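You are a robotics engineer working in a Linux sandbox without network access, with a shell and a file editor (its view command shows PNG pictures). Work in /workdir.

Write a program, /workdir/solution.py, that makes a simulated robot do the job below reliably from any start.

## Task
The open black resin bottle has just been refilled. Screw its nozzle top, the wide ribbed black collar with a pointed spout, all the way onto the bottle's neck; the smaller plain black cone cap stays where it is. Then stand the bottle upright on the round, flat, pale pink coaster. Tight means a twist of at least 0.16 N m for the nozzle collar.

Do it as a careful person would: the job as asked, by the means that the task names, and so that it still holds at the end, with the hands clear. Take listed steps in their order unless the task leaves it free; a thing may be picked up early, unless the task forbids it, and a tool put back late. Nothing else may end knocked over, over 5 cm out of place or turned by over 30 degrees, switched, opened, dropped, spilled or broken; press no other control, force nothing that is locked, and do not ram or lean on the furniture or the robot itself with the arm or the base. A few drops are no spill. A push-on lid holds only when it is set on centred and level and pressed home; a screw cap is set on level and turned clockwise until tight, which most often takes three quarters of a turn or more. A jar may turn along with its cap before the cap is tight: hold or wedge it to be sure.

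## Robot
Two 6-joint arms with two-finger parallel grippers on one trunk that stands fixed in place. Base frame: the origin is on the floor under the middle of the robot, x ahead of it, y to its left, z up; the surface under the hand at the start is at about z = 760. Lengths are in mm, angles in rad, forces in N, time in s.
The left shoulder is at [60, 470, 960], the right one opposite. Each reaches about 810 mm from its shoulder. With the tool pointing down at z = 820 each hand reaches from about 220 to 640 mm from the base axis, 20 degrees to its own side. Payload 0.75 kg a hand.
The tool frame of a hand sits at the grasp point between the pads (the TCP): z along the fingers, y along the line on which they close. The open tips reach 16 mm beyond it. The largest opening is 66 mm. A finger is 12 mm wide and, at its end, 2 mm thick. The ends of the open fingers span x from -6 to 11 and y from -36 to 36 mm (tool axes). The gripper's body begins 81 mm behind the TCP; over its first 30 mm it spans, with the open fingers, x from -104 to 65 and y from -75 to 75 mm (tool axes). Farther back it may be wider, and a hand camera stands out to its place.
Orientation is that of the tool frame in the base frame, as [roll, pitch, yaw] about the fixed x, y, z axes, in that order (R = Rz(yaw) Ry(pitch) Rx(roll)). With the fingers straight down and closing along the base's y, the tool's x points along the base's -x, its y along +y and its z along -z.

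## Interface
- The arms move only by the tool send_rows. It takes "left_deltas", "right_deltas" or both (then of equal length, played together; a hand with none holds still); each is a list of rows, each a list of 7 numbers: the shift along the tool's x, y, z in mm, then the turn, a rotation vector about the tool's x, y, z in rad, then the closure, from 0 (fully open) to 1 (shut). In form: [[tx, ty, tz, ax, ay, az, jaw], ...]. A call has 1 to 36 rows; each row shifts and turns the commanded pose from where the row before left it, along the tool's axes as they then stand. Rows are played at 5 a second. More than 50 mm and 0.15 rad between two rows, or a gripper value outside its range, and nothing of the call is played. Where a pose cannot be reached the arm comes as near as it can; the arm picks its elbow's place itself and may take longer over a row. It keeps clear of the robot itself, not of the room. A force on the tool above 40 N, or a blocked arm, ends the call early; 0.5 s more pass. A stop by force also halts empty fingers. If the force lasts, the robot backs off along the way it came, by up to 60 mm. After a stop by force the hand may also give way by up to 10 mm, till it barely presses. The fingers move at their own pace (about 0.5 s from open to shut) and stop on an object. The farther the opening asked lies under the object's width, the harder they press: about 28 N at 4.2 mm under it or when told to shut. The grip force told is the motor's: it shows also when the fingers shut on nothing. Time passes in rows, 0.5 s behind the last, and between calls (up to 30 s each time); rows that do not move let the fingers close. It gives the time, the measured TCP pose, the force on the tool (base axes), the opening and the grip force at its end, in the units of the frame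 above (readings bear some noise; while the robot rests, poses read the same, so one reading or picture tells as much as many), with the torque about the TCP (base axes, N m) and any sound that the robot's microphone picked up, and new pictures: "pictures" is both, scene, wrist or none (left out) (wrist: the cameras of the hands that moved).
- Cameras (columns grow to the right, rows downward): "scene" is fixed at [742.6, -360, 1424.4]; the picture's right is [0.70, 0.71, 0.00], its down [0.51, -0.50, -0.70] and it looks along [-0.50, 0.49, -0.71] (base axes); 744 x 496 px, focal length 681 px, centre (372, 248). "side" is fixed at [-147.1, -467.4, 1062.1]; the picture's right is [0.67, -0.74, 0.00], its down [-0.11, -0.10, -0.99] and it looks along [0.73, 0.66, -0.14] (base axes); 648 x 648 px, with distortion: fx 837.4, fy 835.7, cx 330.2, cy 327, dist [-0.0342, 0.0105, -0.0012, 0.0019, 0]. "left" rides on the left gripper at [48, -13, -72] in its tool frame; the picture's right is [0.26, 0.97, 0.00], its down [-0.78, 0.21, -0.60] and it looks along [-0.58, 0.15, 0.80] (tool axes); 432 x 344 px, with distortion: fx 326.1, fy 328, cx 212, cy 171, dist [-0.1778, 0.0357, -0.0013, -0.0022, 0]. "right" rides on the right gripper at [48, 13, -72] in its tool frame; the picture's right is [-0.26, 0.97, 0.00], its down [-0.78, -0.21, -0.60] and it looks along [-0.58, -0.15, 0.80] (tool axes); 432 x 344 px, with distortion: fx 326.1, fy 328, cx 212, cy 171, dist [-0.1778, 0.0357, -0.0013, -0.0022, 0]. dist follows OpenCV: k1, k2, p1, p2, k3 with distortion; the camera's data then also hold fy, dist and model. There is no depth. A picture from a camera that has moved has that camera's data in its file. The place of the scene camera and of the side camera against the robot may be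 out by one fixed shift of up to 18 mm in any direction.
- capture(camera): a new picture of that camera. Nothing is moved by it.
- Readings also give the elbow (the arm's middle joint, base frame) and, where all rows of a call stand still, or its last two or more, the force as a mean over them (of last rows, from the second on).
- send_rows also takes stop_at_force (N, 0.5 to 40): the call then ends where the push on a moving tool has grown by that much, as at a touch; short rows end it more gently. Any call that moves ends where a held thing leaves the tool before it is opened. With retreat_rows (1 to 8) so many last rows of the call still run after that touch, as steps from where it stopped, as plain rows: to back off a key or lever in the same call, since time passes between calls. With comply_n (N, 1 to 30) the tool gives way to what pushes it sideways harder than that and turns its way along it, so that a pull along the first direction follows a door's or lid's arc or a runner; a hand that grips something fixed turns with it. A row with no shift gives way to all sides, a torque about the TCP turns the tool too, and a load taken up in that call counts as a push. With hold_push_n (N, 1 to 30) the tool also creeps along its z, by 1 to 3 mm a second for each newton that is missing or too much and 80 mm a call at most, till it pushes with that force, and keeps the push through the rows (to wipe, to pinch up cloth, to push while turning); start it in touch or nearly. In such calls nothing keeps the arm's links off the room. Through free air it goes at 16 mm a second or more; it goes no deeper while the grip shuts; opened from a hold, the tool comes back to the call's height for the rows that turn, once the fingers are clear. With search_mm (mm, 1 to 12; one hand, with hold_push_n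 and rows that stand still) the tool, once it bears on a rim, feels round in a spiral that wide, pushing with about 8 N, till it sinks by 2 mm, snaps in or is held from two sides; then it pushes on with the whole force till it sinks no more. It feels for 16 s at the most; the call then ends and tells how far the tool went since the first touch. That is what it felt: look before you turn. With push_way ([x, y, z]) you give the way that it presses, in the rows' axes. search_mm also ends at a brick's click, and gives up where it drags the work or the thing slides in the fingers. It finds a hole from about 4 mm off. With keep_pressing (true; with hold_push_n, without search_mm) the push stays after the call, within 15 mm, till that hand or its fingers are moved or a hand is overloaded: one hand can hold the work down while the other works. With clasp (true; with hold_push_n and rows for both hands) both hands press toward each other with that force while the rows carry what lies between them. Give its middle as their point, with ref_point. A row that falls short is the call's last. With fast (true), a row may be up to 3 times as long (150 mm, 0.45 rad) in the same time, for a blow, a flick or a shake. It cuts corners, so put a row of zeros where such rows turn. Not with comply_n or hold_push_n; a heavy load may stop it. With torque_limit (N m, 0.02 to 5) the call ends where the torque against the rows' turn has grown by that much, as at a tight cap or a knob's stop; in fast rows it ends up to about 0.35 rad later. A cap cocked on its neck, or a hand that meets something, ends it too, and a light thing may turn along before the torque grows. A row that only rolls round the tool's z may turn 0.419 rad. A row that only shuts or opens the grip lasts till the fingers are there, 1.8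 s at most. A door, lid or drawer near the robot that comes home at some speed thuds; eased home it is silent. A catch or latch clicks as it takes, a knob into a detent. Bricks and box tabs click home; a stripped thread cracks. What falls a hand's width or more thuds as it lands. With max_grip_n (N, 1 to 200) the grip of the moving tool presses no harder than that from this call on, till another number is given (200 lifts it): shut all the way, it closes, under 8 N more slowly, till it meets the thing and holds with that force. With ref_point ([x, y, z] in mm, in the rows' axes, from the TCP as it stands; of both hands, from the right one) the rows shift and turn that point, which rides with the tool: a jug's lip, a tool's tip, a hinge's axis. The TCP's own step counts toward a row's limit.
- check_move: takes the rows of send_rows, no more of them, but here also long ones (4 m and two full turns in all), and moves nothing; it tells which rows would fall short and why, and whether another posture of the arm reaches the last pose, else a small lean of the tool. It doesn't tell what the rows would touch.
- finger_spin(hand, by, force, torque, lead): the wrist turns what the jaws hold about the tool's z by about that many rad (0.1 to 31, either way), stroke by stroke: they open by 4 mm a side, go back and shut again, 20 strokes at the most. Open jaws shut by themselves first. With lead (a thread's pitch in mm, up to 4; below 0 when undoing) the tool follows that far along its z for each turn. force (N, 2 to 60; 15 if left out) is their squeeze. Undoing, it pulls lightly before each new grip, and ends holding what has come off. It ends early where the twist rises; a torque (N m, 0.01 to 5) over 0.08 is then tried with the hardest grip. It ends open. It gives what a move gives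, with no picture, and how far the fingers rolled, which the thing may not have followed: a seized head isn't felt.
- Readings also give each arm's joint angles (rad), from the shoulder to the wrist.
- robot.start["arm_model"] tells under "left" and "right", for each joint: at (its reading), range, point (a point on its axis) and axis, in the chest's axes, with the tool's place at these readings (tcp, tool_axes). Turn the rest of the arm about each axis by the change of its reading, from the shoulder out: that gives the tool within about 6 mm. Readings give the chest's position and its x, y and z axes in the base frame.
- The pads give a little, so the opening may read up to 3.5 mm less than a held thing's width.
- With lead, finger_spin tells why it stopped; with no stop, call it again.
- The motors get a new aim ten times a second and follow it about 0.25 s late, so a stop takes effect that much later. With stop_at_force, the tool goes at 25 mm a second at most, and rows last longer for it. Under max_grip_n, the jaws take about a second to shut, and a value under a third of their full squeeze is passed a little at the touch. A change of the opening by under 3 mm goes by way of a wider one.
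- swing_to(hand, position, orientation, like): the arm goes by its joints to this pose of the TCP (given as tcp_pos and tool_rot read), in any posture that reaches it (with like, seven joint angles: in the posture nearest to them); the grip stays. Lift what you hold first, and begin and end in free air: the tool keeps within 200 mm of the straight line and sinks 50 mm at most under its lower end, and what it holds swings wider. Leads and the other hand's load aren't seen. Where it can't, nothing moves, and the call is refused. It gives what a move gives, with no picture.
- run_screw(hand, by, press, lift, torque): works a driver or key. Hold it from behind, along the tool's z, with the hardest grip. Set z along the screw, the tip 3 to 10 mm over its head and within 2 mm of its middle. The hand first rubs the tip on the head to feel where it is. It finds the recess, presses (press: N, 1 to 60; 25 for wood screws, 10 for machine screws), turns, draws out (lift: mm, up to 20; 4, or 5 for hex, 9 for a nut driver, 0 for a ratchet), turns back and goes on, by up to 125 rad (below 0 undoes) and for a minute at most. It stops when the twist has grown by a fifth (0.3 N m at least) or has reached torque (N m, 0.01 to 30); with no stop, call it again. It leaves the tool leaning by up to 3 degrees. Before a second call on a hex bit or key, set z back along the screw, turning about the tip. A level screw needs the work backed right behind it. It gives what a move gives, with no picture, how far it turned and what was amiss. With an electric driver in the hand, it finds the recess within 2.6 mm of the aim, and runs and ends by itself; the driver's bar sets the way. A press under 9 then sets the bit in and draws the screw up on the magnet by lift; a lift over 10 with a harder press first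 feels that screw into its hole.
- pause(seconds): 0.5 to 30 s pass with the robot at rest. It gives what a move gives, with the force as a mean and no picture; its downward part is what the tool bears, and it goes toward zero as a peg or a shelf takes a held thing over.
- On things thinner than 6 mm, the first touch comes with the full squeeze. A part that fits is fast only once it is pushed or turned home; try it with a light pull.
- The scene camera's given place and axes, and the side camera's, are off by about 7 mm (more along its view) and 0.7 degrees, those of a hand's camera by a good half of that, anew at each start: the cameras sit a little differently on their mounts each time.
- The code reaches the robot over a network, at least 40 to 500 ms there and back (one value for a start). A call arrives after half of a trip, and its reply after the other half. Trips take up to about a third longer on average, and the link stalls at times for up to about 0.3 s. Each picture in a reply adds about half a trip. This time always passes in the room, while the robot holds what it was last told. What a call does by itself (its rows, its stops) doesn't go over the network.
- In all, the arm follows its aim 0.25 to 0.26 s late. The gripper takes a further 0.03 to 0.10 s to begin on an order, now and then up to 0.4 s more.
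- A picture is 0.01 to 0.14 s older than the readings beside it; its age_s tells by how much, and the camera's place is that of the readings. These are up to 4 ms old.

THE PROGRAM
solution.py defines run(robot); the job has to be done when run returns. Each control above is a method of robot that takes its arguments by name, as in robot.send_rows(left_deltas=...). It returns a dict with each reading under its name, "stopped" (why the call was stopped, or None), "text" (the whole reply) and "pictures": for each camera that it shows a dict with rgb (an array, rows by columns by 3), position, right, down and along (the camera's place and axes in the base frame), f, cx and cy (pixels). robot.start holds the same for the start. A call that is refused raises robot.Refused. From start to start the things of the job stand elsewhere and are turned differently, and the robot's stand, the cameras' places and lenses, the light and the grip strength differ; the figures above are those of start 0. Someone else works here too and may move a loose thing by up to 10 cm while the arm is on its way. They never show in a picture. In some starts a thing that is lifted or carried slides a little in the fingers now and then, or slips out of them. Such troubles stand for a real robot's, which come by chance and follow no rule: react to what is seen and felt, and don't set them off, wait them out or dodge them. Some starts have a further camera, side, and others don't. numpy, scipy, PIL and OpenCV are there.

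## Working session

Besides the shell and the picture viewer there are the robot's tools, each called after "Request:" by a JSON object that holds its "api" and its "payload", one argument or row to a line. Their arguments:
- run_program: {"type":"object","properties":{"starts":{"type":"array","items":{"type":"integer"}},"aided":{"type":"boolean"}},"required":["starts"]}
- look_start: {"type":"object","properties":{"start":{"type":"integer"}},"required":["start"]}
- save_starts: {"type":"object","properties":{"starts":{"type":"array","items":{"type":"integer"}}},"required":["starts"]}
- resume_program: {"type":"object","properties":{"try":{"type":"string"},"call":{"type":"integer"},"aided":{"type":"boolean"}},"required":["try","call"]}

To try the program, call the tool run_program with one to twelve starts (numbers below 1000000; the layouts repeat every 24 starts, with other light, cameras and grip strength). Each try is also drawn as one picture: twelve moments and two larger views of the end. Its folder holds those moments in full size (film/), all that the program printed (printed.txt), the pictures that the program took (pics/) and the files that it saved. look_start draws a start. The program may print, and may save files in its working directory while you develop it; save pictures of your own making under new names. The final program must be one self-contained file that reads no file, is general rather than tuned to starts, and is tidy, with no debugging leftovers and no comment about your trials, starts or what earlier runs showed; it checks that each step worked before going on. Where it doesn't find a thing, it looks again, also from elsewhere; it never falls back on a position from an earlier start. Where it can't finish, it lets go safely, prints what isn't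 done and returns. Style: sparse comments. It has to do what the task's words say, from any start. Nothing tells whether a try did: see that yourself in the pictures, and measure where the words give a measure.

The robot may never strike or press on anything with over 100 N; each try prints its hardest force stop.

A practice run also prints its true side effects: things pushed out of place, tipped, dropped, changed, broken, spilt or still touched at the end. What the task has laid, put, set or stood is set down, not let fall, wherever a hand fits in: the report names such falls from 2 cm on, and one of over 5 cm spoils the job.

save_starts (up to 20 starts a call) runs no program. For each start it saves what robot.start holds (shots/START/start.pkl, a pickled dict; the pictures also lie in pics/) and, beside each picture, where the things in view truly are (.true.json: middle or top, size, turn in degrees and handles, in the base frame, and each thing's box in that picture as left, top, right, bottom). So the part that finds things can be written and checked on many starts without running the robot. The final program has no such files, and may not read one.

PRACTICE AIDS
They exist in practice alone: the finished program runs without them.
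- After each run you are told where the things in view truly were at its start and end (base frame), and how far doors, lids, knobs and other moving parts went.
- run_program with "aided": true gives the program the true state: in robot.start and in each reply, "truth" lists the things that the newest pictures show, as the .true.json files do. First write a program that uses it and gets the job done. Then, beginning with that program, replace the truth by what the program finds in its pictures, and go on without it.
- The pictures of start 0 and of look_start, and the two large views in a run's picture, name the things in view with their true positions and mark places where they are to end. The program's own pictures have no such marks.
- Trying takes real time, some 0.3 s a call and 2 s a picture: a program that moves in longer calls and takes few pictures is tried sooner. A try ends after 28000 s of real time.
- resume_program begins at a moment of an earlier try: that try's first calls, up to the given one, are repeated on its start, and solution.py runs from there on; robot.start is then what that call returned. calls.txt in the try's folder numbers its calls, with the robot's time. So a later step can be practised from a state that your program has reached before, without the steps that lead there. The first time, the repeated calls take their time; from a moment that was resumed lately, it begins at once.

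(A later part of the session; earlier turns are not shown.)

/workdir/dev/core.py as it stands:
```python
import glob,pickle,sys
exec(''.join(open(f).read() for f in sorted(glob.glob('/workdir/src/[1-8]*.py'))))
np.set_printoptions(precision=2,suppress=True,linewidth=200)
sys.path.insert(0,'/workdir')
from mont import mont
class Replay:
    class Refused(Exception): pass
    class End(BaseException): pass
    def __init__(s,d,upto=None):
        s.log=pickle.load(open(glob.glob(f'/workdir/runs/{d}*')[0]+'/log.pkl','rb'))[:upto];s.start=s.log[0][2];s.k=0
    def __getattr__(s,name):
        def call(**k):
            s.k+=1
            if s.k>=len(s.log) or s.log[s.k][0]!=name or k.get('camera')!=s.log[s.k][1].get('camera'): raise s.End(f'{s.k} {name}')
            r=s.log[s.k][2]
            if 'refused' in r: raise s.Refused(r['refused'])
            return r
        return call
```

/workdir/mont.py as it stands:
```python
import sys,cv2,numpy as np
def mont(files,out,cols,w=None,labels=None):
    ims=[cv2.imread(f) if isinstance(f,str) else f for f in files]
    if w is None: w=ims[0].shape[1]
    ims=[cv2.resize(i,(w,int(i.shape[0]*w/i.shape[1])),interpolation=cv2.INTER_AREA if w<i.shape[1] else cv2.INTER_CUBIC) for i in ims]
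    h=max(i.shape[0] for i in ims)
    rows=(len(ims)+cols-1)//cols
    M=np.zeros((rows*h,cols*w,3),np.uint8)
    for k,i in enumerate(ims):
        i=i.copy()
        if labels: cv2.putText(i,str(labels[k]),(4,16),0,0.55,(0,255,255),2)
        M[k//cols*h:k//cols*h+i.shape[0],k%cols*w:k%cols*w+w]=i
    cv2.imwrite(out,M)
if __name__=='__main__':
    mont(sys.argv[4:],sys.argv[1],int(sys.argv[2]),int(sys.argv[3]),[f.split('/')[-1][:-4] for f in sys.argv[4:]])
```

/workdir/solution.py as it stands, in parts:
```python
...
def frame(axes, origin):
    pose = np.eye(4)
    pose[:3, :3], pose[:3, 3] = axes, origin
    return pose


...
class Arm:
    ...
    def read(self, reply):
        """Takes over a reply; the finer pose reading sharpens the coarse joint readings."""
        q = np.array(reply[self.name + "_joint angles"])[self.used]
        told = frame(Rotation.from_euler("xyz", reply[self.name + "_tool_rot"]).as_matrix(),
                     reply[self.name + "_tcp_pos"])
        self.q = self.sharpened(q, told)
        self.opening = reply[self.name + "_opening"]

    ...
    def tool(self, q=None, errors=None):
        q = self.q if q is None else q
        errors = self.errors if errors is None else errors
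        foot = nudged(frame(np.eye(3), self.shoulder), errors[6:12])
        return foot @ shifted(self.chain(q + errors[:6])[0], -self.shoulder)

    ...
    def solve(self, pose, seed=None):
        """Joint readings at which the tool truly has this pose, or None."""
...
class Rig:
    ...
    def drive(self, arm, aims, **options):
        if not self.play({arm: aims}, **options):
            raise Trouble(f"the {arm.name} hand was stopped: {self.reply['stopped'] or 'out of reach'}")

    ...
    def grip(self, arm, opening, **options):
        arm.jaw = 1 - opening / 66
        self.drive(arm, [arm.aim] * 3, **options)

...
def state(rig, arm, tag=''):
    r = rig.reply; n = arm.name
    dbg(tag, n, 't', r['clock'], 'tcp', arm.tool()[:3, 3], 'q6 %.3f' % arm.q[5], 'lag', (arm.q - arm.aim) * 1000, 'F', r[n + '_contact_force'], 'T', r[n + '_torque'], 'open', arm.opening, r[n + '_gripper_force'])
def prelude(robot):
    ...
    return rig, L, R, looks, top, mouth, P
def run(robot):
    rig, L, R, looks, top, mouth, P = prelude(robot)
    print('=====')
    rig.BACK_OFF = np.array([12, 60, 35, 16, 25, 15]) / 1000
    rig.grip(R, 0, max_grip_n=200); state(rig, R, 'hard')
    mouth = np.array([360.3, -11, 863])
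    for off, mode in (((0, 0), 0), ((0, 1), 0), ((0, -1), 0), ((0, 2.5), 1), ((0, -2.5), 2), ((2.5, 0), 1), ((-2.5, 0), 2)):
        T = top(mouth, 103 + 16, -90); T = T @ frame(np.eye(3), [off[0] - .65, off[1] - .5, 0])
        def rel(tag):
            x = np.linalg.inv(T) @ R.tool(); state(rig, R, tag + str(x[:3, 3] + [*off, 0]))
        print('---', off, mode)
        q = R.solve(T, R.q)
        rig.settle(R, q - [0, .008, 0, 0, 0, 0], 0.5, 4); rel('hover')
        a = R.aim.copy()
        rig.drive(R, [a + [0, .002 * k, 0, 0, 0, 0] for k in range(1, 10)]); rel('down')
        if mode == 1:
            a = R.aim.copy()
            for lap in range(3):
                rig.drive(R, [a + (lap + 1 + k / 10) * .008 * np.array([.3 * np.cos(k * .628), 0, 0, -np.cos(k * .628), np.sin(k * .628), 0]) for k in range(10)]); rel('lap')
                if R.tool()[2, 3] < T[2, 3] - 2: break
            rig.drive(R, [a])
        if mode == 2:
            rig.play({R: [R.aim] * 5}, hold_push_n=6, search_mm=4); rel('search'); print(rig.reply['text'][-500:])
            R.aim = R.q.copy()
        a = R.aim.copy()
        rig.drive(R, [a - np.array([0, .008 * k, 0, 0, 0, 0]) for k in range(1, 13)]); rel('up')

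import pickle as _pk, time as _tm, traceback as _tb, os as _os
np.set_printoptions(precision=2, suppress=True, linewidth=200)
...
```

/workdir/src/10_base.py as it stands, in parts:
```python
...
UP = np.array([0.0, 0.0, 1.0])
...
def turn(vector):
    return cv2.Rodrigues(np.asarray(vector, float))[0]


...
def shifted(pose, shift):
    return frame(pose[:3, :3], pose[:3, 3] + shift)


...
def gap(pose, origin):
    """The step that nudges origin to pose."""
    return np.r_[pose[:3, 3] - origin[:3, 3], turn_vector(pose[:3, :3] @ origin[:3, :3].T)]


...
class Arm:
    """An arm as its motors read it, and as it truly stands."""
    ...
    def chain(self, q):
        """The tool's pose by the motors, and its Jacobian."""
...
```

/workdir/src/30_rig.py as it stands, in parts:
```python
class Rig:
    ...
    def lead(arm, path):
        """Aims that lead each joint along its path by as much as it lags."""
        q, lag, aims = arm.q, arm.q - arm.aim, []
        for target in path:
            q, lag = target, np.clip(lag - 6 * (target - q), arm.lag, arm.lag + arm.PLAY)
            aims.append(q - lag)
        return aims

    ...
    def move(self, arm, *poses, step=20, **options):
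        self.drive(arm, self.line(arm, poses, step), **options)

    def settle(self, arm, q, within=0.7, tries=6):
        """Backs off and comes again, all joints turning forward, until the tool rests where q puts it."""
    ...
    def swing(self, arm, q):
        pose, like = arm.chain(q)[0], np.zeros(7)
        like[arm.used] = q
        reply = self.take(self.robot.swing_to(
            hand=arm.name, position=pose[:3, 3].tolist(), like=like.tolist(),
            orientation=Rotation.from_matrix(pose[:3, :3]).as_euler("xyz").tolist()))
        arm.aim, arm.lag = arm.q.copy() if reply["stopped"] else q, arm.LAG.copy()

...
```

```bash
cd /workdir && sed -n '/=====/,$p' runs/011_start4/printed.txt | sed 's/right t.*lag/lag/; s/T \[[^]]*\]//; s/\.0\b//g' | grep -v "TRUE resin" | cut -c1-330 | head -120
```

```text
=====
  #77 TRUE nozzle collar [358, -11, 903] 19 1 [868, 937]
#77 hard lag [-1.09 15.2   7.65  1.03 -2.12 -1.6 ] F [-8.9, -14.5, -0.9]  open 27.6 32.3
--- (0, 0) 0
  #78 TRUE nozzle collar [358, -11, 902] 19 1 [868, 937]
   settle right [-0.34 -0.36  0.89  0.19 -0.26 -0.11] [ -1.47  -0.86  20.77  -2.52 -16.12   0.42]
  #79 TRUE nozzle collar [359, -10, 901] 19 1 [867, 935]
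   settle right [-0.38  0.24 -0.21 -0.09  0.18  0.11] [-1.46  3.43 14.01 -0.32 -9.7  -2.18]
#79 hover[-0.44 -0.62 -4.19] lag [-1.46  3.43 14.01 -0.32 -9.7  -2.18] F [-0.7, -3, 2.2]  open 27.6 32.1
  #80 TRUE nozzle collar [358, -11, 897] 19 0 [863, 931]
#80 down[-0.53  0.3   0.08] lag [-1.31 -5.28 11.17 -0.32 -5.23 -1.84] F [-9.1, -15.5, 5.6]  open 27.6 32.3
  #81 TRUE nozzle collar [359, -10, 920] 19 3 [885, 955]
#81 up[ -0.68  -2.24 -22.6 ] lag [-0.51 48.14 13.77 -1.53 -6.18 -0.86] F [6.6, 10.8, -3.7]  open 27.6 32.2
--- (0, 1) 0
  #82 TRUE nozzle collar [359, -11, 901] 19 1 [867, 935]
   settle right [ 0.77  0.25 -0.33 -0.04  0.02  0.1 ] [-2.43  5.95 10.13 -1.23 -8.99 -3.99]
  #83 TRUE nozzle collar [358, -12, 901] 19 1 [867, 935]
   settle right [-0.75 -1.03 -0.24 -0.23  0.15  0.01] [-2.17  4.09 14.18 -1.2  -6.45 -3.52]
  #84 TRUE nozzle collar [360, -10, 902] 19 2 [867, 937]
   settle right [ 1.7   1.43  0.51  0.47 -0.23 -0.12] [ -3.78   5.71   9.15  -0.1  -14.26  -3.15]
  #85 TRUE nozzle collar [359, -12, 903] 19 1 [869, 938]
   settle right [ 0.46 -0.09  1.86  0.17 -0.22 -0.01] [ -3.07   0.29  13.9   -2.38 -12.8   -3.12]
#85 hover[ 0.45  0.19 -6.26] lag [ -3.07   0.29  13.9   -2.38 -12.8   -3.12] F [1.2, 0.1, 3.6]  open 27.6 32.4
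  #86 TRUE nozzle collar [357, -12, 897] 19 1 [863, 931]
#86 down[-0.18  1.79 -0.03] lag [ -1.76  -8.25  17.38  -2.92 -12.89  -1.11] F [0.5, 0.4, 9]  open 27.6 32.1
  #87 TRUE nozzle collar [358, -11, 919] 19 3 [884, 954]
#87 up[ -0.17   0.1  -21.72] lag [-3.14 49.   15.88  1.23 -5.85 -1.01] F [5.1, 6.4, -6.4]  open 27.6 31.8
--- (0, -1) 0
  #88 TRUE nozzle collar [360, -10, 901] 19 1 [867, 935]
   settle right [ 0.93 -0.68 -0.49  0.12  0.12  0.01] [ -6.12   3.03  14.64   1.76 -13.86  -7.15]
  #89 TRUE nozzle collar [358, -8, 901] 19 1 [867, 935]
   settle right [-1.4   1.18 -0.43  0.13 -0.2   0.11] [ -1.69   0.87  19.89  -0.45 -20.7   -4.23]
  #90 TRUE nozzle collar [358, -10, 901] 19 1 [867, 935]
   settle right [-1.66 -0.74 -0.14 -0.32  0.21 -0.  ] [ -1.62   1.09  19.29   0.27 -11.9   -3.35]
  #91 TRUE nozzle collar [360, -10, 902] 19 1 [867, 936]
   settle right [ 1.08 -0.58  0.27  0.06  0.04 -0.1 ] [ -5.32   1.4   17.51   1.54 -14.81  -5.56]
#91 hover[ 1.23 -1.74 -4.68] lag [ -5.32   1.4   17.51   1.54 -14.81  -5.56] F [-1.8, -3.1, 2.8]  open 27.6 32
  #92 TRUE nozzle collar [359, -11, 897] 19 0 [863, 931]
#92 down[ 0.46 -0.72  0.12] lag [ -3.64  -7.61  16.99   0.69 -12.62  -3.4 ] F [-0.4, -0.4, 7.2]  open 27.6 32.1
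  #93 TRUE nozzle collar [359, -9, 921] 19 3 [886, 956]
#93 up[ -0.89  -2.33 -24.32] lag [ -0.7   41.32  22.03  -0.34 -10.5    1.54] F [11.2, 17.7, -2.1]  open 27.6 32.6
--- (0, 2.5) 1
  #94 TRUE nozzle collar [359, -12, 901] 19 1 [867, 936]
   settle right [ 1.37  0.26 -0.3   0.19  0.    0.09] [ -6.09   3.64  15.     2.67 -17.01  -9.3 ]
  #95 TRUE nozzle collar [357, -13, 902] 19 1 [868, 936]
   settle right [-0.85 -0.01  0.71  0.09 -0.07  0.08] [ -4.33  -1.26  21.5    2.2  -20.18  -8.55]
  #96 TRUE nozzle collar [357, -12, 902] 19 1 [868, 936]
   settle right [-0.89  0.34  0.57 -0.2   0.13  0.05] [ -3.2    3.23  12.32   2.21 -10.37  -7.65]
  #97 TRUE nozzle collar [357, -12, 901] 19 1 [867, 936]
   settle right [-0.91  0.7   0.17 -0.04 -0.24 -0.02] [ -0.67   0.46  18.04  -1.79 -17.54  -3.5 ]
#97 hover[-1.13  1.78 -4.55] lag [ -0.67   0.46  18.04  -1.79 -17.54  -3.5 ] F [-0.6, -1.8, 2]  open 27.6 32.4
  #98 TRUE nozzle collar [356, -13, 897] 19 0 [863, 931]
#98 down[-1.18  3.13  0.1 ] lag [-0.55 -5.83 12.07 -1.93 -7.84 -4.76] F [-1.7, -2.2, 9.4]  open 27.6 32.4
  #99 TRUE nozzle collar [357, -12, 897] 19 1 [862, 931]
#99 lap[-0.7   1.4   0.48] lag [ -3.77  -6.94  15.43   6.55 -11.35  -1.93] F [1.1, 1.4, 10]  open 27.6 32.8
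  #100 TRUE nozzle collar [357, -10, 897] 19 2 [862, 931]
#100 lap[-1.17  0.34  0.24] lag [ -1.9   -7.17  15.17   4.69 -11.47  -1.67] F [1.5, 1.5, 10.7]  open 27.6 31.9
  #101 TRUE nozzle collar [356, -9, 897] 20 2 [862, 932]
#101 lap[-2.01 -0.73 -0.03] lag [-1.2  -4.8   9.92  8.01 -6.37 -3.45] F [-8.8, -13.8, 5.4]  open 27.6 32.1
  #102 TRUE nozzle collar [355, -11, 897] 19 1 [862, 931]
  #103 TRUE nozzle collar [356, -11, 921] 19 3 [887, 956]
#103 up[ -2.08   0.87 -24.41] lag [  0.41  38.97  24.     0.33 -16.28  -5.39] F [14.5, 24.3, 1.1]  open 27.6 32.1
--- (0, -2.5) 2
  #104 TRUE nozzle collar [361, -8, 900] 19 1 [866, 935]
   settle right [ 1.48 -0.3  -1.24 -0.09  0.14  0.19] [ -5.99   7.5    9.44   2.09 -12.16 -13.17]
  #105 TRUE nozzle collar [360, -7, 903] 19 1 [869, 938]
   settle right [-0.36  0.75  1.79  0.27 -0.14 -0.3 ] [ -4.38   2.17  12.69   2.39 -15.83  -5.73]
  #106 TRUE nozzle collar [360, -7, 901] 19 1 [867, 935]
   settle right [-0.1   0.73 -0.46 -0.11 -0.2  -0.09] [ -2.58   6.83   8.24  -1.84 -13.98  -4.04]
  #107 TRUE nozzle collar [359, -9, 901] 19 1 [867, 935]
   settle right [-1.48 -0.34 -0.5  -0.1   0.05 -0.09] [ -1.93   2.31  17.44   0.27 -16.49  -3.1 ]
#107 hover[-1.04 -2.04 -3.92] lag [ -1.93   2.31  17.44   0.27 -16.49  -3.1 ] F [-3.8, -7, 2]  open 27.6 32.1
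  #108 TRUE nozzle collar [358, -9, 897] 19 1 [863, 931]
#108 down[-1.34 -0.9   0.25] lag [-1.61 -3.4   8.63  0.88 -4.78 -4.4 ] F [-12.2, -20.5, 4.9]  open 27.6 32.5
  #109 send_rows 244.5 {'stopped': 'stopped in row 5 (right hand): it sank and bears again, or is held from two sides; the commanded pose is now the measured one', 'the right tool went since the first touch': [1.1, 1.1, -5.1], 'stopped in row 5 (right hand)': 'it sank and bears again, or is held from two sides; the commanded pos
  #109 TRUE nozzle collar [352, -1, 891] 16 20 [852, 930]
#109 search[-1.33 -2.86  5.13] lag [0. 0. 0. 0. 0. 0.] F [-8.1, -12.3, -0.4]  open 27.6 31.7
ening: 27.6
right_gripper_force: 31.7
right_joint angles: [1.016, 0.819, 0, 0.922, -0.056, 1.422, -1.555]
right_elbow: [197.1, -249, 1122.1]
right joints allow a turn about the tool's z of: [4.538, -1.396]
the right tool went since the first touch: [1.1, 1.1, -5.1]
chest position: [0.1, 0, 960]
chest axes: [[1, 0, 0.0001], [0, 1, 0], [-0.0001, 0, 1]]
stopped in row 5 (right hand): it sank and bears again, or is held from two sides; the commanded pose is now the measured one
  #110 TRUE nozzle collar [353, 2, 928] 15 20 [889, 967]
#110 up[ -1.79  -7.24 -31.68] lag [ 1.16 25.48  7.84 -0.57 -7.32 -0.91] F [7.5, 11.6, -3.9]  open 27.6 32.4
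--- (2.5, 0) 1
  #111 TRUE nozzle collar [354, -4, 914] 16 20 [876, 953]
   settle right [ 0.54  1.37 13.78  0.97 -0.76 -0.05] [ -1.96 -18.96   9.35  -1.44 -10.    -3.15]
  #112 TRUE nozzle collar [356, -4, 904] 16 19 [865, 942]
   settle right [ 1.85  1.2   2.86  0.21 -0.18  0.05] [ -3.56 -12.25  -4.98  -1.71  -3.62  -5.76]
  #113 TRUE nozzle collar [354, -5, 903] 16 19 [865, 942]
   settle right [-0.05  0.06  2.68  0.36 -0.24  0.16] [ -2.78 -22.56   9.4   -1.48 -13.18  -7.43]
  #114 TRUE nozzle collar [354, -5, 902] 16 20 [863, 941]
   settle right [ 0.34  0.84  1.15  0.07 -0.31 -0.28] [ -1.1  -17.7    1.79  -5.5   -9.94   1.38]
#114 hover[ 2.34 -1.52 -5.55] lag [ -1.1  -17.7    1.79  -5.5   -9.94   1.38] F [1.3, 0.1, 2.3]  open 27.6 32.4
  #115 TRUE nozzle collar [353, -5, 900] 16 19 [861, 938]
#115 down[ 1.28 -0.92 -3.08] lag [  0.13 -26.58  -6.83  -3.59   0.28   2.53] F [-2.2, -4.2, 9.7]  open 27.6 32
  #116 TRUE nozzle collar [354, -4, 899] 17 17 [861, 938]
#116 lap[ 0.52 -1.89 -2.72] lag [ -0.82 -25.56  -7.46   4.88   4.78  -4.16] F [-6.7, -10.9, 8.4]  open 27.6 31.9
  #117 TRUE nozzle collar [354, -4, 894] 17 14 [857, 932]
#117 lap[-0.97 -2.09  2.8 ] lag [  3.11 -18.    -2.81   2.32  -0.35  -3.28] F [1.3, 3.9, 4]  open 27.6 32.3
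  #118 TRUE nozzle collar [353, -6, 891] 17 13 [853, 929]
  #119 TRUE nozzle collar [354, -5, 920] 16 13 [882, 957]
#119 up[ -0.38  -2.1  -22.31] lag [ 2.42 28.85  3.69 -1.29 -4.53 -0.22] F [8.1, 13.4, -3.8]  open 27.6 31.9
--- (-2.5, 0) 2
  #120 TRUE nozzle collar [354, -6, 902] 16 13 [865, 940]
   settle right [ 2.13 -1.05  0.33  0.13  0.12 -0.11] [ -7.65 -17.11   2.1    0.21  -8.98  -7.38]
  #121 TRUE nozzle collar [351, -4, 899] 16 13 [862, 937]
   settle right [-0.99  0.76 -2.62 -0.29  0.19  0.16] [-4.51 -8.9  -4.1  -0.33 -4.75 -7.24]
  #122 TRUE nozzle collar [351, -3, 902] 16 13 [865, 940]
   settle right [-1.17  1.56  0.49  0.01 -0.14  0.07] [ -1.45 -11.12  -5.54  -2.37  -5.24  -3.78]
  #123 TRUE nozzle collar [352, -5, 902] 16 13 [864, 939]
   settle right [-0.37  0.08 -0.1   0.12 -0.09  0.05] [ -3.13 -14.88   2.75  -1.31 -11.49  -5.77]
#123 hover[-2.84 -0.5  -4.3 ] lag [ -3.13 -14.88   2.75  -1.31 -11.49  -5.77] F [-3.8, -5.8, 1.8]  open 27.6 31.6
  #124 TRUE nozzle collar [351, -5, 896] 16 13 [858, 933]
#124 down[-3.34  0.1   1.72] lag [ -2.31 -16.11  -8.09  -1.14  -1.65  -4.93] F [-10.8, -18.1, 4]  open 27.6 32.2
  #125 send_rows 285 {'stopped': 'stopped in row 5 (right hand): it sank and bears again, or is held from two sides; the commanded pose is now the measured one', 'the right tool went since the first touch': [1.3, -1.5, -6.3], 'stopped in row 5 (right hand)': 'it sank and bears again, or is held from two sides; the commanded pose
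```

```bash
cd /workdir && sed -n '/=====/,/#109 /p' runs/011_start4/printed.txt | sed 's/q6.*//; s/\.0\b//g' | grep -E "TRUE resin|down|lap|hover|hard" | cut -c1-120; python3 - <<'E'
import pickle
L=pickle.load(open('runs/011_start4/log.pkl','rb'))
for i in (32,37,53,64,72,79,80,85,86,92,98,99,100,101,108,109,125): print(i,L[i][2]['left_tcp_pos'],L[i][2]['left_joint angles'])
E
```

```text
#77 hard right t 153.9 tcp [359.83 -10.36 884.58] 
#79 hover[-0.44 -0.62 -4.19] right t 158.8 tcp [360.    -9.47 883.19] 
#80 down[-0.53  0.3   0.08] right t 161.2 tcp [359.42 -10.18 878.92] 
#85 hover[ 0.45  0.19 -6.26] right t 174.1 tcp [360.3  -10.63 885.26] 
#86 down[-0.18  1.79 -0.03] right t 176.6 tcp [358.9  -11.63 879.03] 
#91 hover[ 1.23 -1.74 -4.68] right t 189.5 tcp [362.01  -9.44 883.68] 
#92 down[ 0.46 -0.72  0.12] right t 192 tcp [360.81  -9.87 878.88] 
#97 hover[-1.13  1.78 -4.55] right t 204.8 tcp [358.11 -11.1  883.55] 
#98 down[-1.18  3.13  0.1 ] right t 207.2 tcp [357.33 -12.2  878.9 ] 
  #99 TRUE resin bottle [360, -12, 812] 115 1 [760, 863]
#99 lap[-0.7   1.4   0.48] right t 209.9 tcp [358.68 -11.01 878.52] 
  #100 TRUE resin bottle [360, -12, 812] 115 0 [760, 863]
#100 lap[-1.17  0.34  0.24] right t 212.6 tcp [358.87  -9.87 878.76] 
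  #101 TRUE resin bottle [359, -12, 812] 114 0 [760, 863]
#101 lap[-2.01 -0.73 -0.03] right t 215.2 tcp [358.75  -8.51 879.03] 
  #102 TRUE resin bottle [358, -12, 811] 114 0 [760, 863]
  #107 TRUE resin bottle [359, -12, 811] 114 0 [760, 863]
#107 hover[-1.04 -2.04 -3.92] right t 229 tcp [360.27  -7.95 882.92] 
#108 down[-1.34 -0.9   0.25] right t 231.5 tcp [359.4   -8.74 878.75] 
32 [378.0, 9.0, 821.4] [0.981, 0.735, 0.0, 1.993, 0.049, -0.922, -0.014]
37 [377.8, 9.2, 821.4] [0.981, 0.735, 0.0, 1.993, 0.049, -0.925, -0.012]
53 [377.6, 9.0, 821.3] [0.981, 0.737, 0.0, 1.993, 0.049, -0.929, -0.012]
64 [377.6, 8.9, 821.3] [0.981, 0.737, 0.0, 1.993, 0.049, -0.929, -0.012]
72 [377.6, 8.9, 821.3] [0.983, 0.737, 0.0, 1.993, 0.049, -0.929, -0.01]
79 [377.5, 8.6, 821.4] [0.983, 0.738, 0.0, 1.993, 0.049, -0.929, -0.01]
80 [377.6, 8.6, 821.3] [0.983, 0.738, 0.0, 1.993, 0.049, -0.929, -0.01]
85 [377.6, 8.6, 821.4] [0.983, 0.738, 0.0, 1.993, 0.049, -0.929, -0.01]
86 [377.6, 8.6, 821.3] [0.983, 0.738, 0.0, 1.993, 0.049, -0.929, -0.01]
92 [377.5, 8.5, 821.3] [0.983, 0.738, 0.0, 1.993, 0.049, -0.929, -0.01]
98 [377.5, 8.6, 821.3] [0.983, 0.738, 0.0, 1.993, 0.049, -0.929, -0.009]
99 [378.2, 9.4, 821.4] [0.981, 0.738, 0.0, 1.993, 0.051, -0.929, 0.0]
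100 [378.0, 9.3, 821.3] [0.981, 0.738, 0.0, 1.993, 0.051, -0.929, -0.003]
101 [377.1, 8.7, 821.0] [0.983, 0.738, 0.0, 1.993, 0.049, -0.929, -0.002]
108 [376.9, 8.6, 820.9] [0.983, 0.738, 0.0, 1.993, 0.049, -0.929, -0.007]
109 [378.6, 10.3, 819.8] [0.979, 0.738, 0.0, 1.995, 0.049, -0.925, -0.007]
125 [376.9, 9.5, 819.7] [0.981, 0.738, 0.0, 1.995, 0.047, -0.93, -0.016]
```

```bash
cd /workdir && cat > dev/exp8.py <<'E'
def run(robot):
    rig, L, R, looks, top, mouth, P = prelude(robot)
    print('=====')
    B = np.array([12, 60, 35, 16, 25, 15]) / 1000; lag = np.array([-3, 3, 14, 0, -13, -4]) / 1000
    rig.grip(R, 0, max_grip_n=200); state(rig, R, 'hard')
    mouth = np.array([360.3, -11, 863]); rng = np.random.default_rng(1)
    T0 = top(mouth, 103 + 16, -90) @ frame(np.eye(3), [-.65, -.5, 0])
    for k in range(40):
        off = np.array([.8, .2]) + rng.uniform(-1, 1, 2)
        q = R.solve(T0 @ frame(np.eye(3), [*off, 0]), R.q)
        rig.drive(R, [q - lag - B * s for s in (.5, 1, 1, .8, .6, .4, .2, .1, 0)] + [q - lag + [0, .002 * i, 0, 0, 0, 0] for i in (1, 2, 3)])
        x = np.linalg.inv(T0) @ R.tool()
        print('peck', off, x[:3, 3], x[:2, 2] * 57, L.tool()[:3, 3])
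E
cat > mkold.py <<'E'
import sys
s=open('/workdir/runs/010_start4/solution.py').read()
a=s.index('def run(robot):');b=s.index('import pickle as _pk')
open('/workdir/solution.py','w').write(s[:a]+open(sys.argv[1]).read()+'\n'+s[b:])
E
python3 mkold.py dev/exp8.py
```

```text
(no output)
```

Request:
{"api": "resume_program", "payload": {
  "try": "007_start4",
  "call": 76
}}

```text
start 4: the program ran to its end; ended at 274 s after 41 calls; force stops 0; side effects: resin bottle is still touched; resin bottle/cap is still touched; picture: runs/012_start4/film.png
truly, at the start (base frame, mm): resin bottle middle [360.0, -12.0, 811.0], turned 115.0 degrees; resin coaster middle [384.0, 203.0, 763.0], turned -111.0 degrees; nozzle collar middle [450.0, -170.0, 794.0], turned -90.0 degrees; flower earring middle [560.0, -18.0, 769.0], turned -90.0 degrees; round silicone mould middle [558.0, 0.0, 765.0], turned -90.0 degrees; flower earring middle [563.0, 18.0, 769.0], turned -90.0 degrees; agate palette middle [565.0, 82.0, 763.0], turned -90.0 degrees; pointed cap middle [620.0, -165.0, 784.0], turned -90.0 degrees; tweezers middle [620.0, 222.0, 764.0], turned 7.0 degrees; tweezer leaf middle [611.0, 226.0, 764.0], turned to -0.0 degrees (shut 0.0, open 5.0); finished ring middle [615.0, -257.0, 765.0], turned -70.0 degrees; trinket dish middle [615.0, -275.0, 767.0], turned -90.0 degrees; flower dish middle [605.0, 295.0, 767.0], turned -90.0 degrees; finished ring middle [615.0, -292.0, 765.0], turned -10.0 degrees
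truly, at the end (base frame, mm): resin bottle middle [359.0, -12.0, 811.0], turned 114.0 degrees; resin coaster middle [384.0, 203.0, 763.0], turned -111.0 degrees; nozzle collar middle [352.0, -13.0, 897.0], turned 19.0 degrees; flower earring middle [560.0, -18.0, 769.0], turned -90.0 degrees; round silicone mould middle [558.0, 0.0, 765.0], turned -90.0 degrees; flower earring middle [563.0, 18.0, 769.0], turned -90.0 degrees; agate palette middle [565.0, 82.0, 763.0], turned -90.0 degrees; pointed cap middle [620.0, -165.0, 784.0], turned -90.0 degrees; finished ring middle [615.0, -257.0, 765.0], turned -70.0 degrees; trinket dish middle [615.0, -275.0, 767.0], turned -90.0 degrees; finished ring middle [615.0, -292.0, 765.0], turned -10.0 degrees; mixing cup middle [720.0, -235.0, 780.0], turned -90.0 degrees
truly, parts that move: tweezer leaf turns from 0 (shut) to 5 (open) degrees: -0 at the start, -0 to -0 on the way, -0 at the end
5 824.88]
peck [0.41 0.11] [-0.87  1.07  0.13] [ 0.11 -0.09] [358.7   -7.15 824.88]
peck [0.07 0.01] [-1.77  0.27 -0.05] [ 0.12 -0.17] [358.73  -7.14 824.88]
peck [ 0.21 -0.28] [-1.75 -0.09  0.05] [ 0.22 -0.27] [358.73  -7.14 824.88]
peck [ 1.3  -0.24] [-0.35  0.44 -0.04] [ 0.23 -0.28] [358.72  -7.23 824.88]
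peck [0.77 1.16] [-2.2   1.46  0.03] [ 0.1  -0.39] [358.68  -7.17 824.89]
peck [1.72 0.65] [-0.44  1.24 -0.03] [ 0.23 -0.4 ] [358.7   -7.24 824.88]
peck [ 0.88 -0.25] [-1.16  0.39  0.03] [ 0.23 -0.64] [358.5   -7.25 824.87]
peck [0.12 1.14] [-3.13  1.69 -0.07] [ 0.04 -0.46] [358.6   -7.24 824.88]
peck [ 0.83 -0.57] [-2.68  1.13  0.34] [ 0.11 -0.1 ] [358.49  -7.34 824.88]
peck [1.05 0.75] [-1.2   1.7  -0.02] [ 0.33 -0.39] [358.65  -7.27 824.89]
peck [1.03 1.03] [-1.57  1.49 -0.13] [ 0.23 -0.58] [358.61  -7.25 824.9 ]
peck [-0.12  0.26] [-3.48  1.3   0.16] [ 0.32 -0.55] [358.63  -7.23 824.79]
peck [ 0.72 -0.68] [-3.29  1.04  0.02] [ 0.11 -0.56] [358.63  -7.24 824.9 ]
peck [1.08 0.91] [-2.8   2.74  0.06] [ 0.12 -0.46] [358.63  -7.24 824.9 ]
peck [ 0.99 -0.28] [-2.63  2.25 -0.05] [ 0.23 -0.56] [358.63  -7.23 824.88]
peck [1.48 0.22] [-2.48  1.64  0.04] [ 0.32 -0.75] [358.63  -7.23 824.88]
peck [0.82 0.71] [-2.68  2.23  0.08] [ 0.29 -0.47] [358.63  -7.23 824.88]
peck [0.1  0.84] [-3.52  2.06  0.23] [ 0.13 -0.69] [358.6   -7.24 824.78]
peck [1.17 0.77] [-2.8   2.19  0.26] [ 0.23 -0.69] [358.6   -7.24 824.78]
peck [0.18 0.8 ] [-3.74  2.78  0.04] [ 0.23 -0.58] [358.54  -7.24 824.9 ]
peck [ 0.18 -0.64] [-3.8   2.15  0.17] [ 0.33 -0.71] [358.54  -7.32 824.88]
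peck [1.51 0.92] [-2.78  2.71  0.14] [ 0.23 -0.66] [358.54  -7.23 824.88]
peck [1.55 0.14] [-2.06  2.54  0.16] [ 0.22 -0.97] [358.51  -7.24 824.88]
peck [ 0.35 -0.79] [-3.87  1.88  0.36] [ 0.23 -0.89] [358.58  -7.25 824.88]
peck [1.09 0.64] [-3.42  3.65  0.26] [ 0.34 -0.8 ] [358.49  -7.25 824.87]
peck [ 1.47 -0.24] [-3.41  2.68  0.27] [ 0.33 -0.91] [358.51  -7.24 824.78]
peck [0.23 0.48] [-4.32  2.56 -0.06] [ 0.22 -1.06] [358.53  -7.33 824.81]
peck [1.41 1.13] [-3.55  4.3   0.15] [ 0.24 -1.06] [358.53  -7.25 824.8 ]
peck [0.1  0.16] [-4.82  3.46  0.32] [ 0.23 -1.05] [358.35  -7.16 824.7 ]
peck [1.59 0.05] [-3.55  2.32  0.45] [ 0.32 -1.14] [358.31  -7.16 824.68]
peck [ 0.98 -0.75] [-4.69  1.96  0.13] [ 0.28 -1.05] [358.2   -7.25 824.68]
peck [1.15 1.04] [-4.17  3.76  0.29] [ 0.39 -1.29] [358.2   -7.25 824.68]
peck [1.45 0.97] [-3.87  4.69  0.13] [ 0.24 -1.04] [358.31  -7.16 824.68]
calls 117 real 148 cpu 28
```

```bash
cd /workdir && grep peck runs/012_start4/printed.txt | head -22
```

```text
peck [0.82 1.1 ] [0.25 1.01 0.08] [ 0.22 -0.  ] [358.9   -7.06 824.87]
peck [0.09 1.1 ] [-0.74  1.16 -0.03] [0.19 0.1 ] [358.8   -7.06 824.87]
peck [0.42 0.05] [-0.8   0.11  0.03] [-0.    0.12] [358.8   -7.06 824.87]
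peck [1.46 0.02] [-0.15 -0.46 -0.03] [ 0.12 -0.1 ] [358.78  -7.17 824.89]
peck [ 0.9  -0.74] [ 0.24 -1.1   0.13] [ 0.23 -0.17] [358.78  -7.17 824.89]
peck [1.31 0.28] [ 0.33  0.18 -0.17] [ 0.12 -0.19] [358.82  -7.14 824.88]
peck [0.46 0.78] [-0.49  0.76  0.05] [ 0.23 -0.16] [358.7   -7.15 824.88]
peck [0.41 0.11] [-0.87  1.07  0.13] [ 0.11 -0.09] [358.7   -7.15 824.88]
peck [0.07 0.01] [-1.77  0.27 -0.05] [ 0.12 -0.17] [358.73  -7.14 824.88]
peck [ 0.21 -0.28] [-1.75 -0.09  0.05] [ 0.22 -0.27] [358.73  -7.14 824.88]
peck [ 1.3  -0.24] [-0.35  0.44 -0.04] [ 0.23 -0.28] [358.72  -7.23 824.88]
peck [0.77 1.16] [-2.2   1.46  0.03] [ 0.1  -0.39] [358.68  -7.17 824.89]
peck [1.72 0.65] [-0.44  1.24 -0.03] [ 0.23 -0.4 ] [358.7   -7.24 824.88]
peck [ 0.88 -0.25] [-1.16  0.39  0.03] [ 0.23 -0.64] [358.5   -7.25 824.87]
peck [0.12 1.14] [-3.13  1.69 -0.07] [ 0.04 -0.46] [358.6   -7.24 824.88]
peck [ 0.83 -0.57] [-2.68  1.13  0.34] [ 0.11 -0.1 ] [358.49  -7.34 824.88]
peck [1.05 0.75] [-1.2   1.7  -0.02] [ 0.33 -0.39] [358.65  -7.27 824.89]
peck [1.03 1.03] [-1.57  1.49 -0.13] [ 0.23 -0.58] [358.61  -7.25 824.9 ]
peck [-0.12  0.26] [-3.48  1.3   0.16] [ 0.32 -0.55] [358.63  -7.23 824.79]
peck [ 0.72 -0.68] [-3.29  1.04  0.02] [ 0.11 -0.56] [358.63  -7.24 824.9 ]
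peck [1.08 0.91] [-2.8   2.74  0.06] [ 0.12 -0.46] [358.63  -7.24 824.9 ]
peck [ 0.99 -0.28] [-2.63  2.25 -0.05] [ 0.23 -0.56] [358.63  -7.23 824.88]
```

```bash
cd /workdir/dev && cat > t12.py <<'E'
from core import *
R=Replay('012');a=Arm('right',R.start)
def sim(f):
    out=[]
    for i,(name,k,r) in enumerate(R.log):
        if name=='swing_to' and k['hand']=='right': c=frame(Rotation.from_euler('xyz',k['orientation']).as_matrix(),k['position'])
        elif 'right_deltas' in k and i>19:
            for row in k['right_deltas']: c=c@f(np.array(row[:3]),np.array(row[3:6]))
            a.read(r);out.append(gap(a.chain(a.q)[0],c)*[1,1,1,1000,1000,1000])
    out=np.array(out);return out[-40:-35].mean(0),out[-5:].mean(0)
print('exact',*sim(lambda t,w:frame(turn(w),t)))
for d1,d2 in ((1,3),(2,3),(1,4),(2,4),(3,3),(4,4)): print(d1,d2,*sim(lambda t,w:frame(turn(w.round(d2)),t.round(d1))))
print('turn first',*sim(lambda t,w:frame(turn(w),turn(w)@t)))
print('mid',*sim(lambda t,w:frame(turn(w),turn(w/2)@t)))
print('euler',*sim(lambda t,w:frame(Rotation.from_euler('xyz',w).as_matrix(),t)))
np.set_printoptions(precision=5);print(np.array(R.log[-1][1]['right_deltas']))
E
python3 t12.py
```

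```text
exact [ 0.28 -0.78 -2.51  0.47 -3.3   0.88] [ -5.02  -1.    -2.74  15.87 -15.6    4.77]
1 3 [ -0.18  -2.18  -0.07  14.61 -17.58   4.85] [  2.05  -1.41   0.46  38.7  -82.33   5.53]
2 3 [ -1.04  -2.35  -1.73  14.61 -17.58   4.85] [ -4.8   -2.2   -2.39  38.7  -82.33   5.53]
1 4 [ 1.11 -0.66 -0.68  0.29 -2.31  1.03] [  1.72  -0.34   0.81  12.5  -12.21   4.26]
2 4 [ 0.27 -0.82 -2.35  0.29 -2.31  1.03] [ -5.05  -1.1   -2.31  12.5  -12.21   4.26]
3 3 [ -1.06  -2.33  -1.83  14.61 -17.58   4.85] [ -4.81  -2.21  -2.75  38.7  -82.33   5.53]
4 4 [ 0.25 -0.79 -2.45  0.29 -2.31  1.03] [ -5.04  -1.09  -2.68  12.5  -12.21   4.26]
turn first [ 43.09  30.54 -18.13   0.47  -3.3    0.88] [130.02 136.41 -68.31  15.87 -15.6    4.77]
mid [ 21.79  14.61 -10.44   0.47  -3.3    0.88] [ 62.48  67.22 -36.4   15.87 -15.6    4.77]
euler [-0.33 -0.89 -2.6  -0.3  -3.61 -0.35] [ -5.81  -0.75  -2.84  16.78 -15.88 -22.82]
[[  6.40277  -8.86291 -25.14836   0.06558   0.00864  -0.00019   1.     ]
 [  6.24332  -8.83367 -21.91629   0.05947   0.00948  -0.00025   1.     ]
 [ -0.       -0.        0.       -0.        0.       -0.        1.     ]
 [ -2.59304   3.93559   8.60454  -0.02377  -0.0039    0.00007   1.     ]
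 [ -2.54261   3.88174   8.59281  -0.0238   -0.00376   0.00011   1.     ]
 [ -2.49236   3.82777   8.58045  -0.02382  -0.00362   0.00015   1.     ]
 [ -2.44229   3.77369   8.56746  -0.02384  -0.00347   0.00019   1.     ]
 [ -1.19869   1.84109   4.29077  -0.01193  -0.00168   0.00011   1.     ]
 [ -1.18631   1.82755   4.28719  -0.01193  -0.00165   0.00012   1.     ]
 [ -0.05054   0.15013   1.09676  -0.002    -0.00001  -0.00009   1.     ]
 [ -0.05054   0.15013   1.09676  -0.002    -0.00001  -0.00009   1.     ]
 [ -0.05054   0.15013   1.09676  -0.002    -0.00001  -0.00009   1.     ]]
```

```bash
cd /workdir && cat > dev/exp9.py <<'E'
def run(robot):
    rig, L, R, looks, top, mouth, P = prelude(robot)
    print('=====')
    rig.grip(R, 0, max_grip_n=200)
    mouth = np.array([360.3, -11, 863])
    T0 = top(mouth, 103 + 16, -90) @ frame(np.eye(3), [.2, 0, 0])
    def pose(way, bias, s, tilt, dz):
        return frame(turn(np.cross(UP, way) * np.radians(tilt)), mouth + bias + s * way + dz * UP) @ shifted(T0, -mouth)
    def rel(tag):
        x = np.linalg.inv(T0) @ R.tool(); t = {a['name']: a for a in rig.reply['truth']}
        print(tag, (x @ [0, 0, 16, 1])[:3] - [0, 0, 16], x[:2, 2] * 57, 'lag', (R.q - R.aim) * 1000, [(t[k]['centre'], t[k]['tilt']) for k in ('nozzle collar', 'resin bottle')])
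    X, Y = T0[:3, 0], T0[:3, 1]
    for way, bias, tilt in ((Y, 0 * X, 6), (Y, 1.5 * X, 6), (Y, -1.5 * X, 6), (X, 0 * X, 6), (X, 1.5 * Y, 6), (X, -1.5 * Y, 6)):
        print('---', way, bias, tilt)
        rig.swing(R, R.solve(pose(way, bias, 3, tilt, 35), R.q))
        q = R.solve(pose(way, bias, 3, tilt, 5), R.q); rig.settle(R, q, 0.8, 3); rel('hover')
        keys = np.array([(3, tilt, 5), (3, tilt, -2), (0, tilt, -3), (-3, tilt, -4), (-1, tilt / 2, -7), (0, 0, -10), (0, 0, -17)], float)
        path = [R.solve(pose(way, bias, *(a + (b - a) * f)), q) for a, b in zip(keys, keys[1:]) for f in np.arange(1, 7) / 6]
        aims = rig.lead(R, path)
        for k in range(6): rig.drive(R, aims[6 * k:6 * k + 6]); rel(str(keys[k + 1]))
        rig.move(R, pose(way, 0, 0, 0, 25), step=3); rel('up')
E
python3 mkold.py dev/exp9.py
```

```text
(no output)
```

Request:
{"api": "resume_program", "payload": {
  "try": "007_start4",
  "call": 76,
  "aided": true
}}

```text
start 4: the program ran to its end; ended at 279 s after 62 calls; force stops 0; side effects: resin bottle is still touched; resin bottle/cap is still touched; picture: runs/013_start4/film.png
truly, at the start (base frame, mm): resin bottle middle [360.0, -12.0, 811.0], turned 115.0 degrees; resin coaster middle [384.0, 203.0, 763.0], turned -111.0 degrees; nozzle collar middle [450.0, -170.0, 794.0], turned -90.0 degrees; flower earring middle [560.0, -18.0, 769.0], turned -90.0 degrees; round silicone mould middle [558.0, 0.0, 765.0], turned -90.0 degrees; flower earring middle [563.0, 18.0, 769.0], turned -90.0 degrees; agate palette middle [565.0, 82.0, 763.0], turned -90.0 degrees; pointed cap middle [620.0, -165.0, 784.0], turned -90.0 degrees; tweezers middle [620.0, 222.0, 764.0], turned 7.0 degrees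; tweezer leaf middle [611.0, 226.0, 764.0], turned to -0.0 degrees (shut 0.0, open 5.0); finished ring middle [615.0, -257.0, 765.0], turned -70.0 degrees; trinket dish middle [615.0, -275.0, 767.0], turned -90.0 degrees; flower dish middle [605.0, 295.0, 767.0], turned -90.0 degrees; finished ring middle [615.0, -292.0, 765.0], turned -10.0 degrees
truly, at the end (base frame, mm): resin bottle middle [359.0, -11.0, 811.0], turned 112.0 degrees; resin coaster middle [384.0, 203.0, 763.0], turned -111.0 degrees; nozzle collar middle [362.0, -13.0, 917.0], turned 21.0 degrees; flower earring middle [560.0, -18.0, 769.0], turned -90.0 degrees; round silicone mould middle [558.0, 0.0, 765.0], turned -90.0 degrees; flower earring middle [563.0, 18.0, 769.0], turned -90.0 degrees; agate palette middle [565.0, 82.0, 763.0], turned -90.0 degrees; pointed cap middle [620.0, -165.0, 784.0], turned -90.0 degrees; finished ring middle [615.0, -257.0, 765.0], turned -70.0 degrees; trinket dish middle [615.0, -275.0, 767.0], turned -90.0 degrees; finished ring middle [615.0, -292.0, 765.0], turned -10.0 degrees; mixing cup middle [720.0, -235.0, 780.0], turned -90.0 degrees
truly, parts that move: tweezer leaf turns from 0 (shut) to 5 (open) degrees: -0 at the start, -0 to -0 on the way, -0 at the end
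21.0 14 [862.0, 938.0]
   settle right [-0.78 -1.25 -1.88 -0.28  0.11  0.07] [-1.2   2.48  8.26 -2.81 -4.45 -2.83]
  #130 TRUE nozzle collar [370.0, -15.0, 901.0] 21.0 14 [863.0, 939.0]
   settle right [ 1.05  0.73 -0.38  0.06 -0.1   0.11] [-1.74  7.    0.02 -3.42 -3.27 -4.97]
  #131 TRUE resin bottle [358.0, -12.0, 812.0] 112.0 0 [760.0, 863.0]
  #131 TRUE nozzle collar [371.0, -17.0, 902.0] 21.0 14 [864.0, 940.0]
   settle right [ 1.51 -0.52  0.11 -0.07  0.04 -0.05] [-4.25  8.54 -3.76 -3.26  1.36 -5.27]
hover [ 4.55 -1.87 -5.08] [-5.96  0.08] lag [-4.25  8.54 -3.76 -3.26  1.36 -5.27] [([371.0, -17.0, 902.0], 14), ([358.0, -12.0, 812.0], 0)]
  #132 TRUE nozzle collar [369.0, -15.0, 896.0] 21.0 14 [858.0, 934.0]
[ 3.  6. -2.] [ 2.73 -1.94 -0.  ] [-5.88 -0.2 ] lag [-1.44  3.24 -0.61 -4.31  5.88  3.94] [([369.0, -15.0, 896.0], 14), ([358.0, -12.0, 812.0], 0)]
  #133 TRUE resin bottle [358.0, -11.0, 811.0] 112.0 0 [760.0, 863.0]
  #133 TRUE nozzle collar [369.0, -16.0, 896.0] 21.0 14 [858.0, 934.0]
[ 0.  6. -3.] [ 3.11 -1.7   0.73] [-5.73 -0.12] lag [-6.75  3.72 -2.65 -7.18  9.11 -1.54] [([369.0, -16.0, 896.0], 14), ([358.0, -11.0, 811.0], 0)]
  #134 TRUE nozzle collar [368.0, -16.0, 895.0] 21.0 14 [857.0, 933.0]
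[-3.  6. -4.] [ 2.1  -1.41  1.82] [-5.73  0.01] lag [-10.34   5.1   -4.93  -7.36  12.71  -3.83] [([368.0, -16.0, 895.0], 14), ([358.0, -11.0, 811.0], 0)]
  #135 TRUE resin bottle [359.0, -11.0, 811.0] 112.0 0 [760.0, 863.0]
  #135 TRUE nozzle collar [367.0, -14.0, 895.0] 20.0 11 [858.0, 933.0]
[-1.  3. -7.] [ 2.29 -2.07  1.52] [-2.72 -0.26] lag [-6.79  0.02 -6.45 -3.84 14.05  0.12] [([367.0, -14.0, 895.0], 11), ([359.0, -11.0, 811.0], 0)]
  #136 TRUE resin bottle [359.0, -11.0, 811.0] 112.0 1 [760.0, 863.0]
  #136 TRUE nozzle collar [366.0, -13.0, 896.0] 20.0 8 [859.0, 932.0]
[  0.   0. -10.] [ 2.27 -2.37  1.23] [ 0.05 -0.57] lag [-6.42 -7.13 -4.05  0.07 13.28 -6.76] [([366.0, -13.0, 896.0], 8), ([359.0, -11.0, 811.0], 1)]
  #137 TRUE resin bottle [359.0, -10.0, 811.0] 112.0 1 [760.0, 863.0]
[  0.   0. -17.] [ 2.94 -3.13  1.33] [ 0.23 -0.93] lag [ -6.13 -16.3  -10.32  -3.12  22.51  -3.22] [([366.0, -13.0, 896.0], 8), ([359.0, -10.0, 811.0], 1)]
  #138 TRUE resin bottle [359.0, -11.0, 811.0] 112.0 0 [760.0, 863.0]
  #138 TRUE nozzle collar [362.0, -13.0, 917.0] 21.0 9 [880.0, 953.0]
up [ -1.26   0.51 -19.6 ] [-0.09  0.2 ] lag [ -0.98  45.73  22.6   -1.57 -12.7    1.91] [([362.0, -13.0, 917.0], 9), ([359.0, -11.0, 811.0], 0)]
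calls 138 real 186 cpu 34
```

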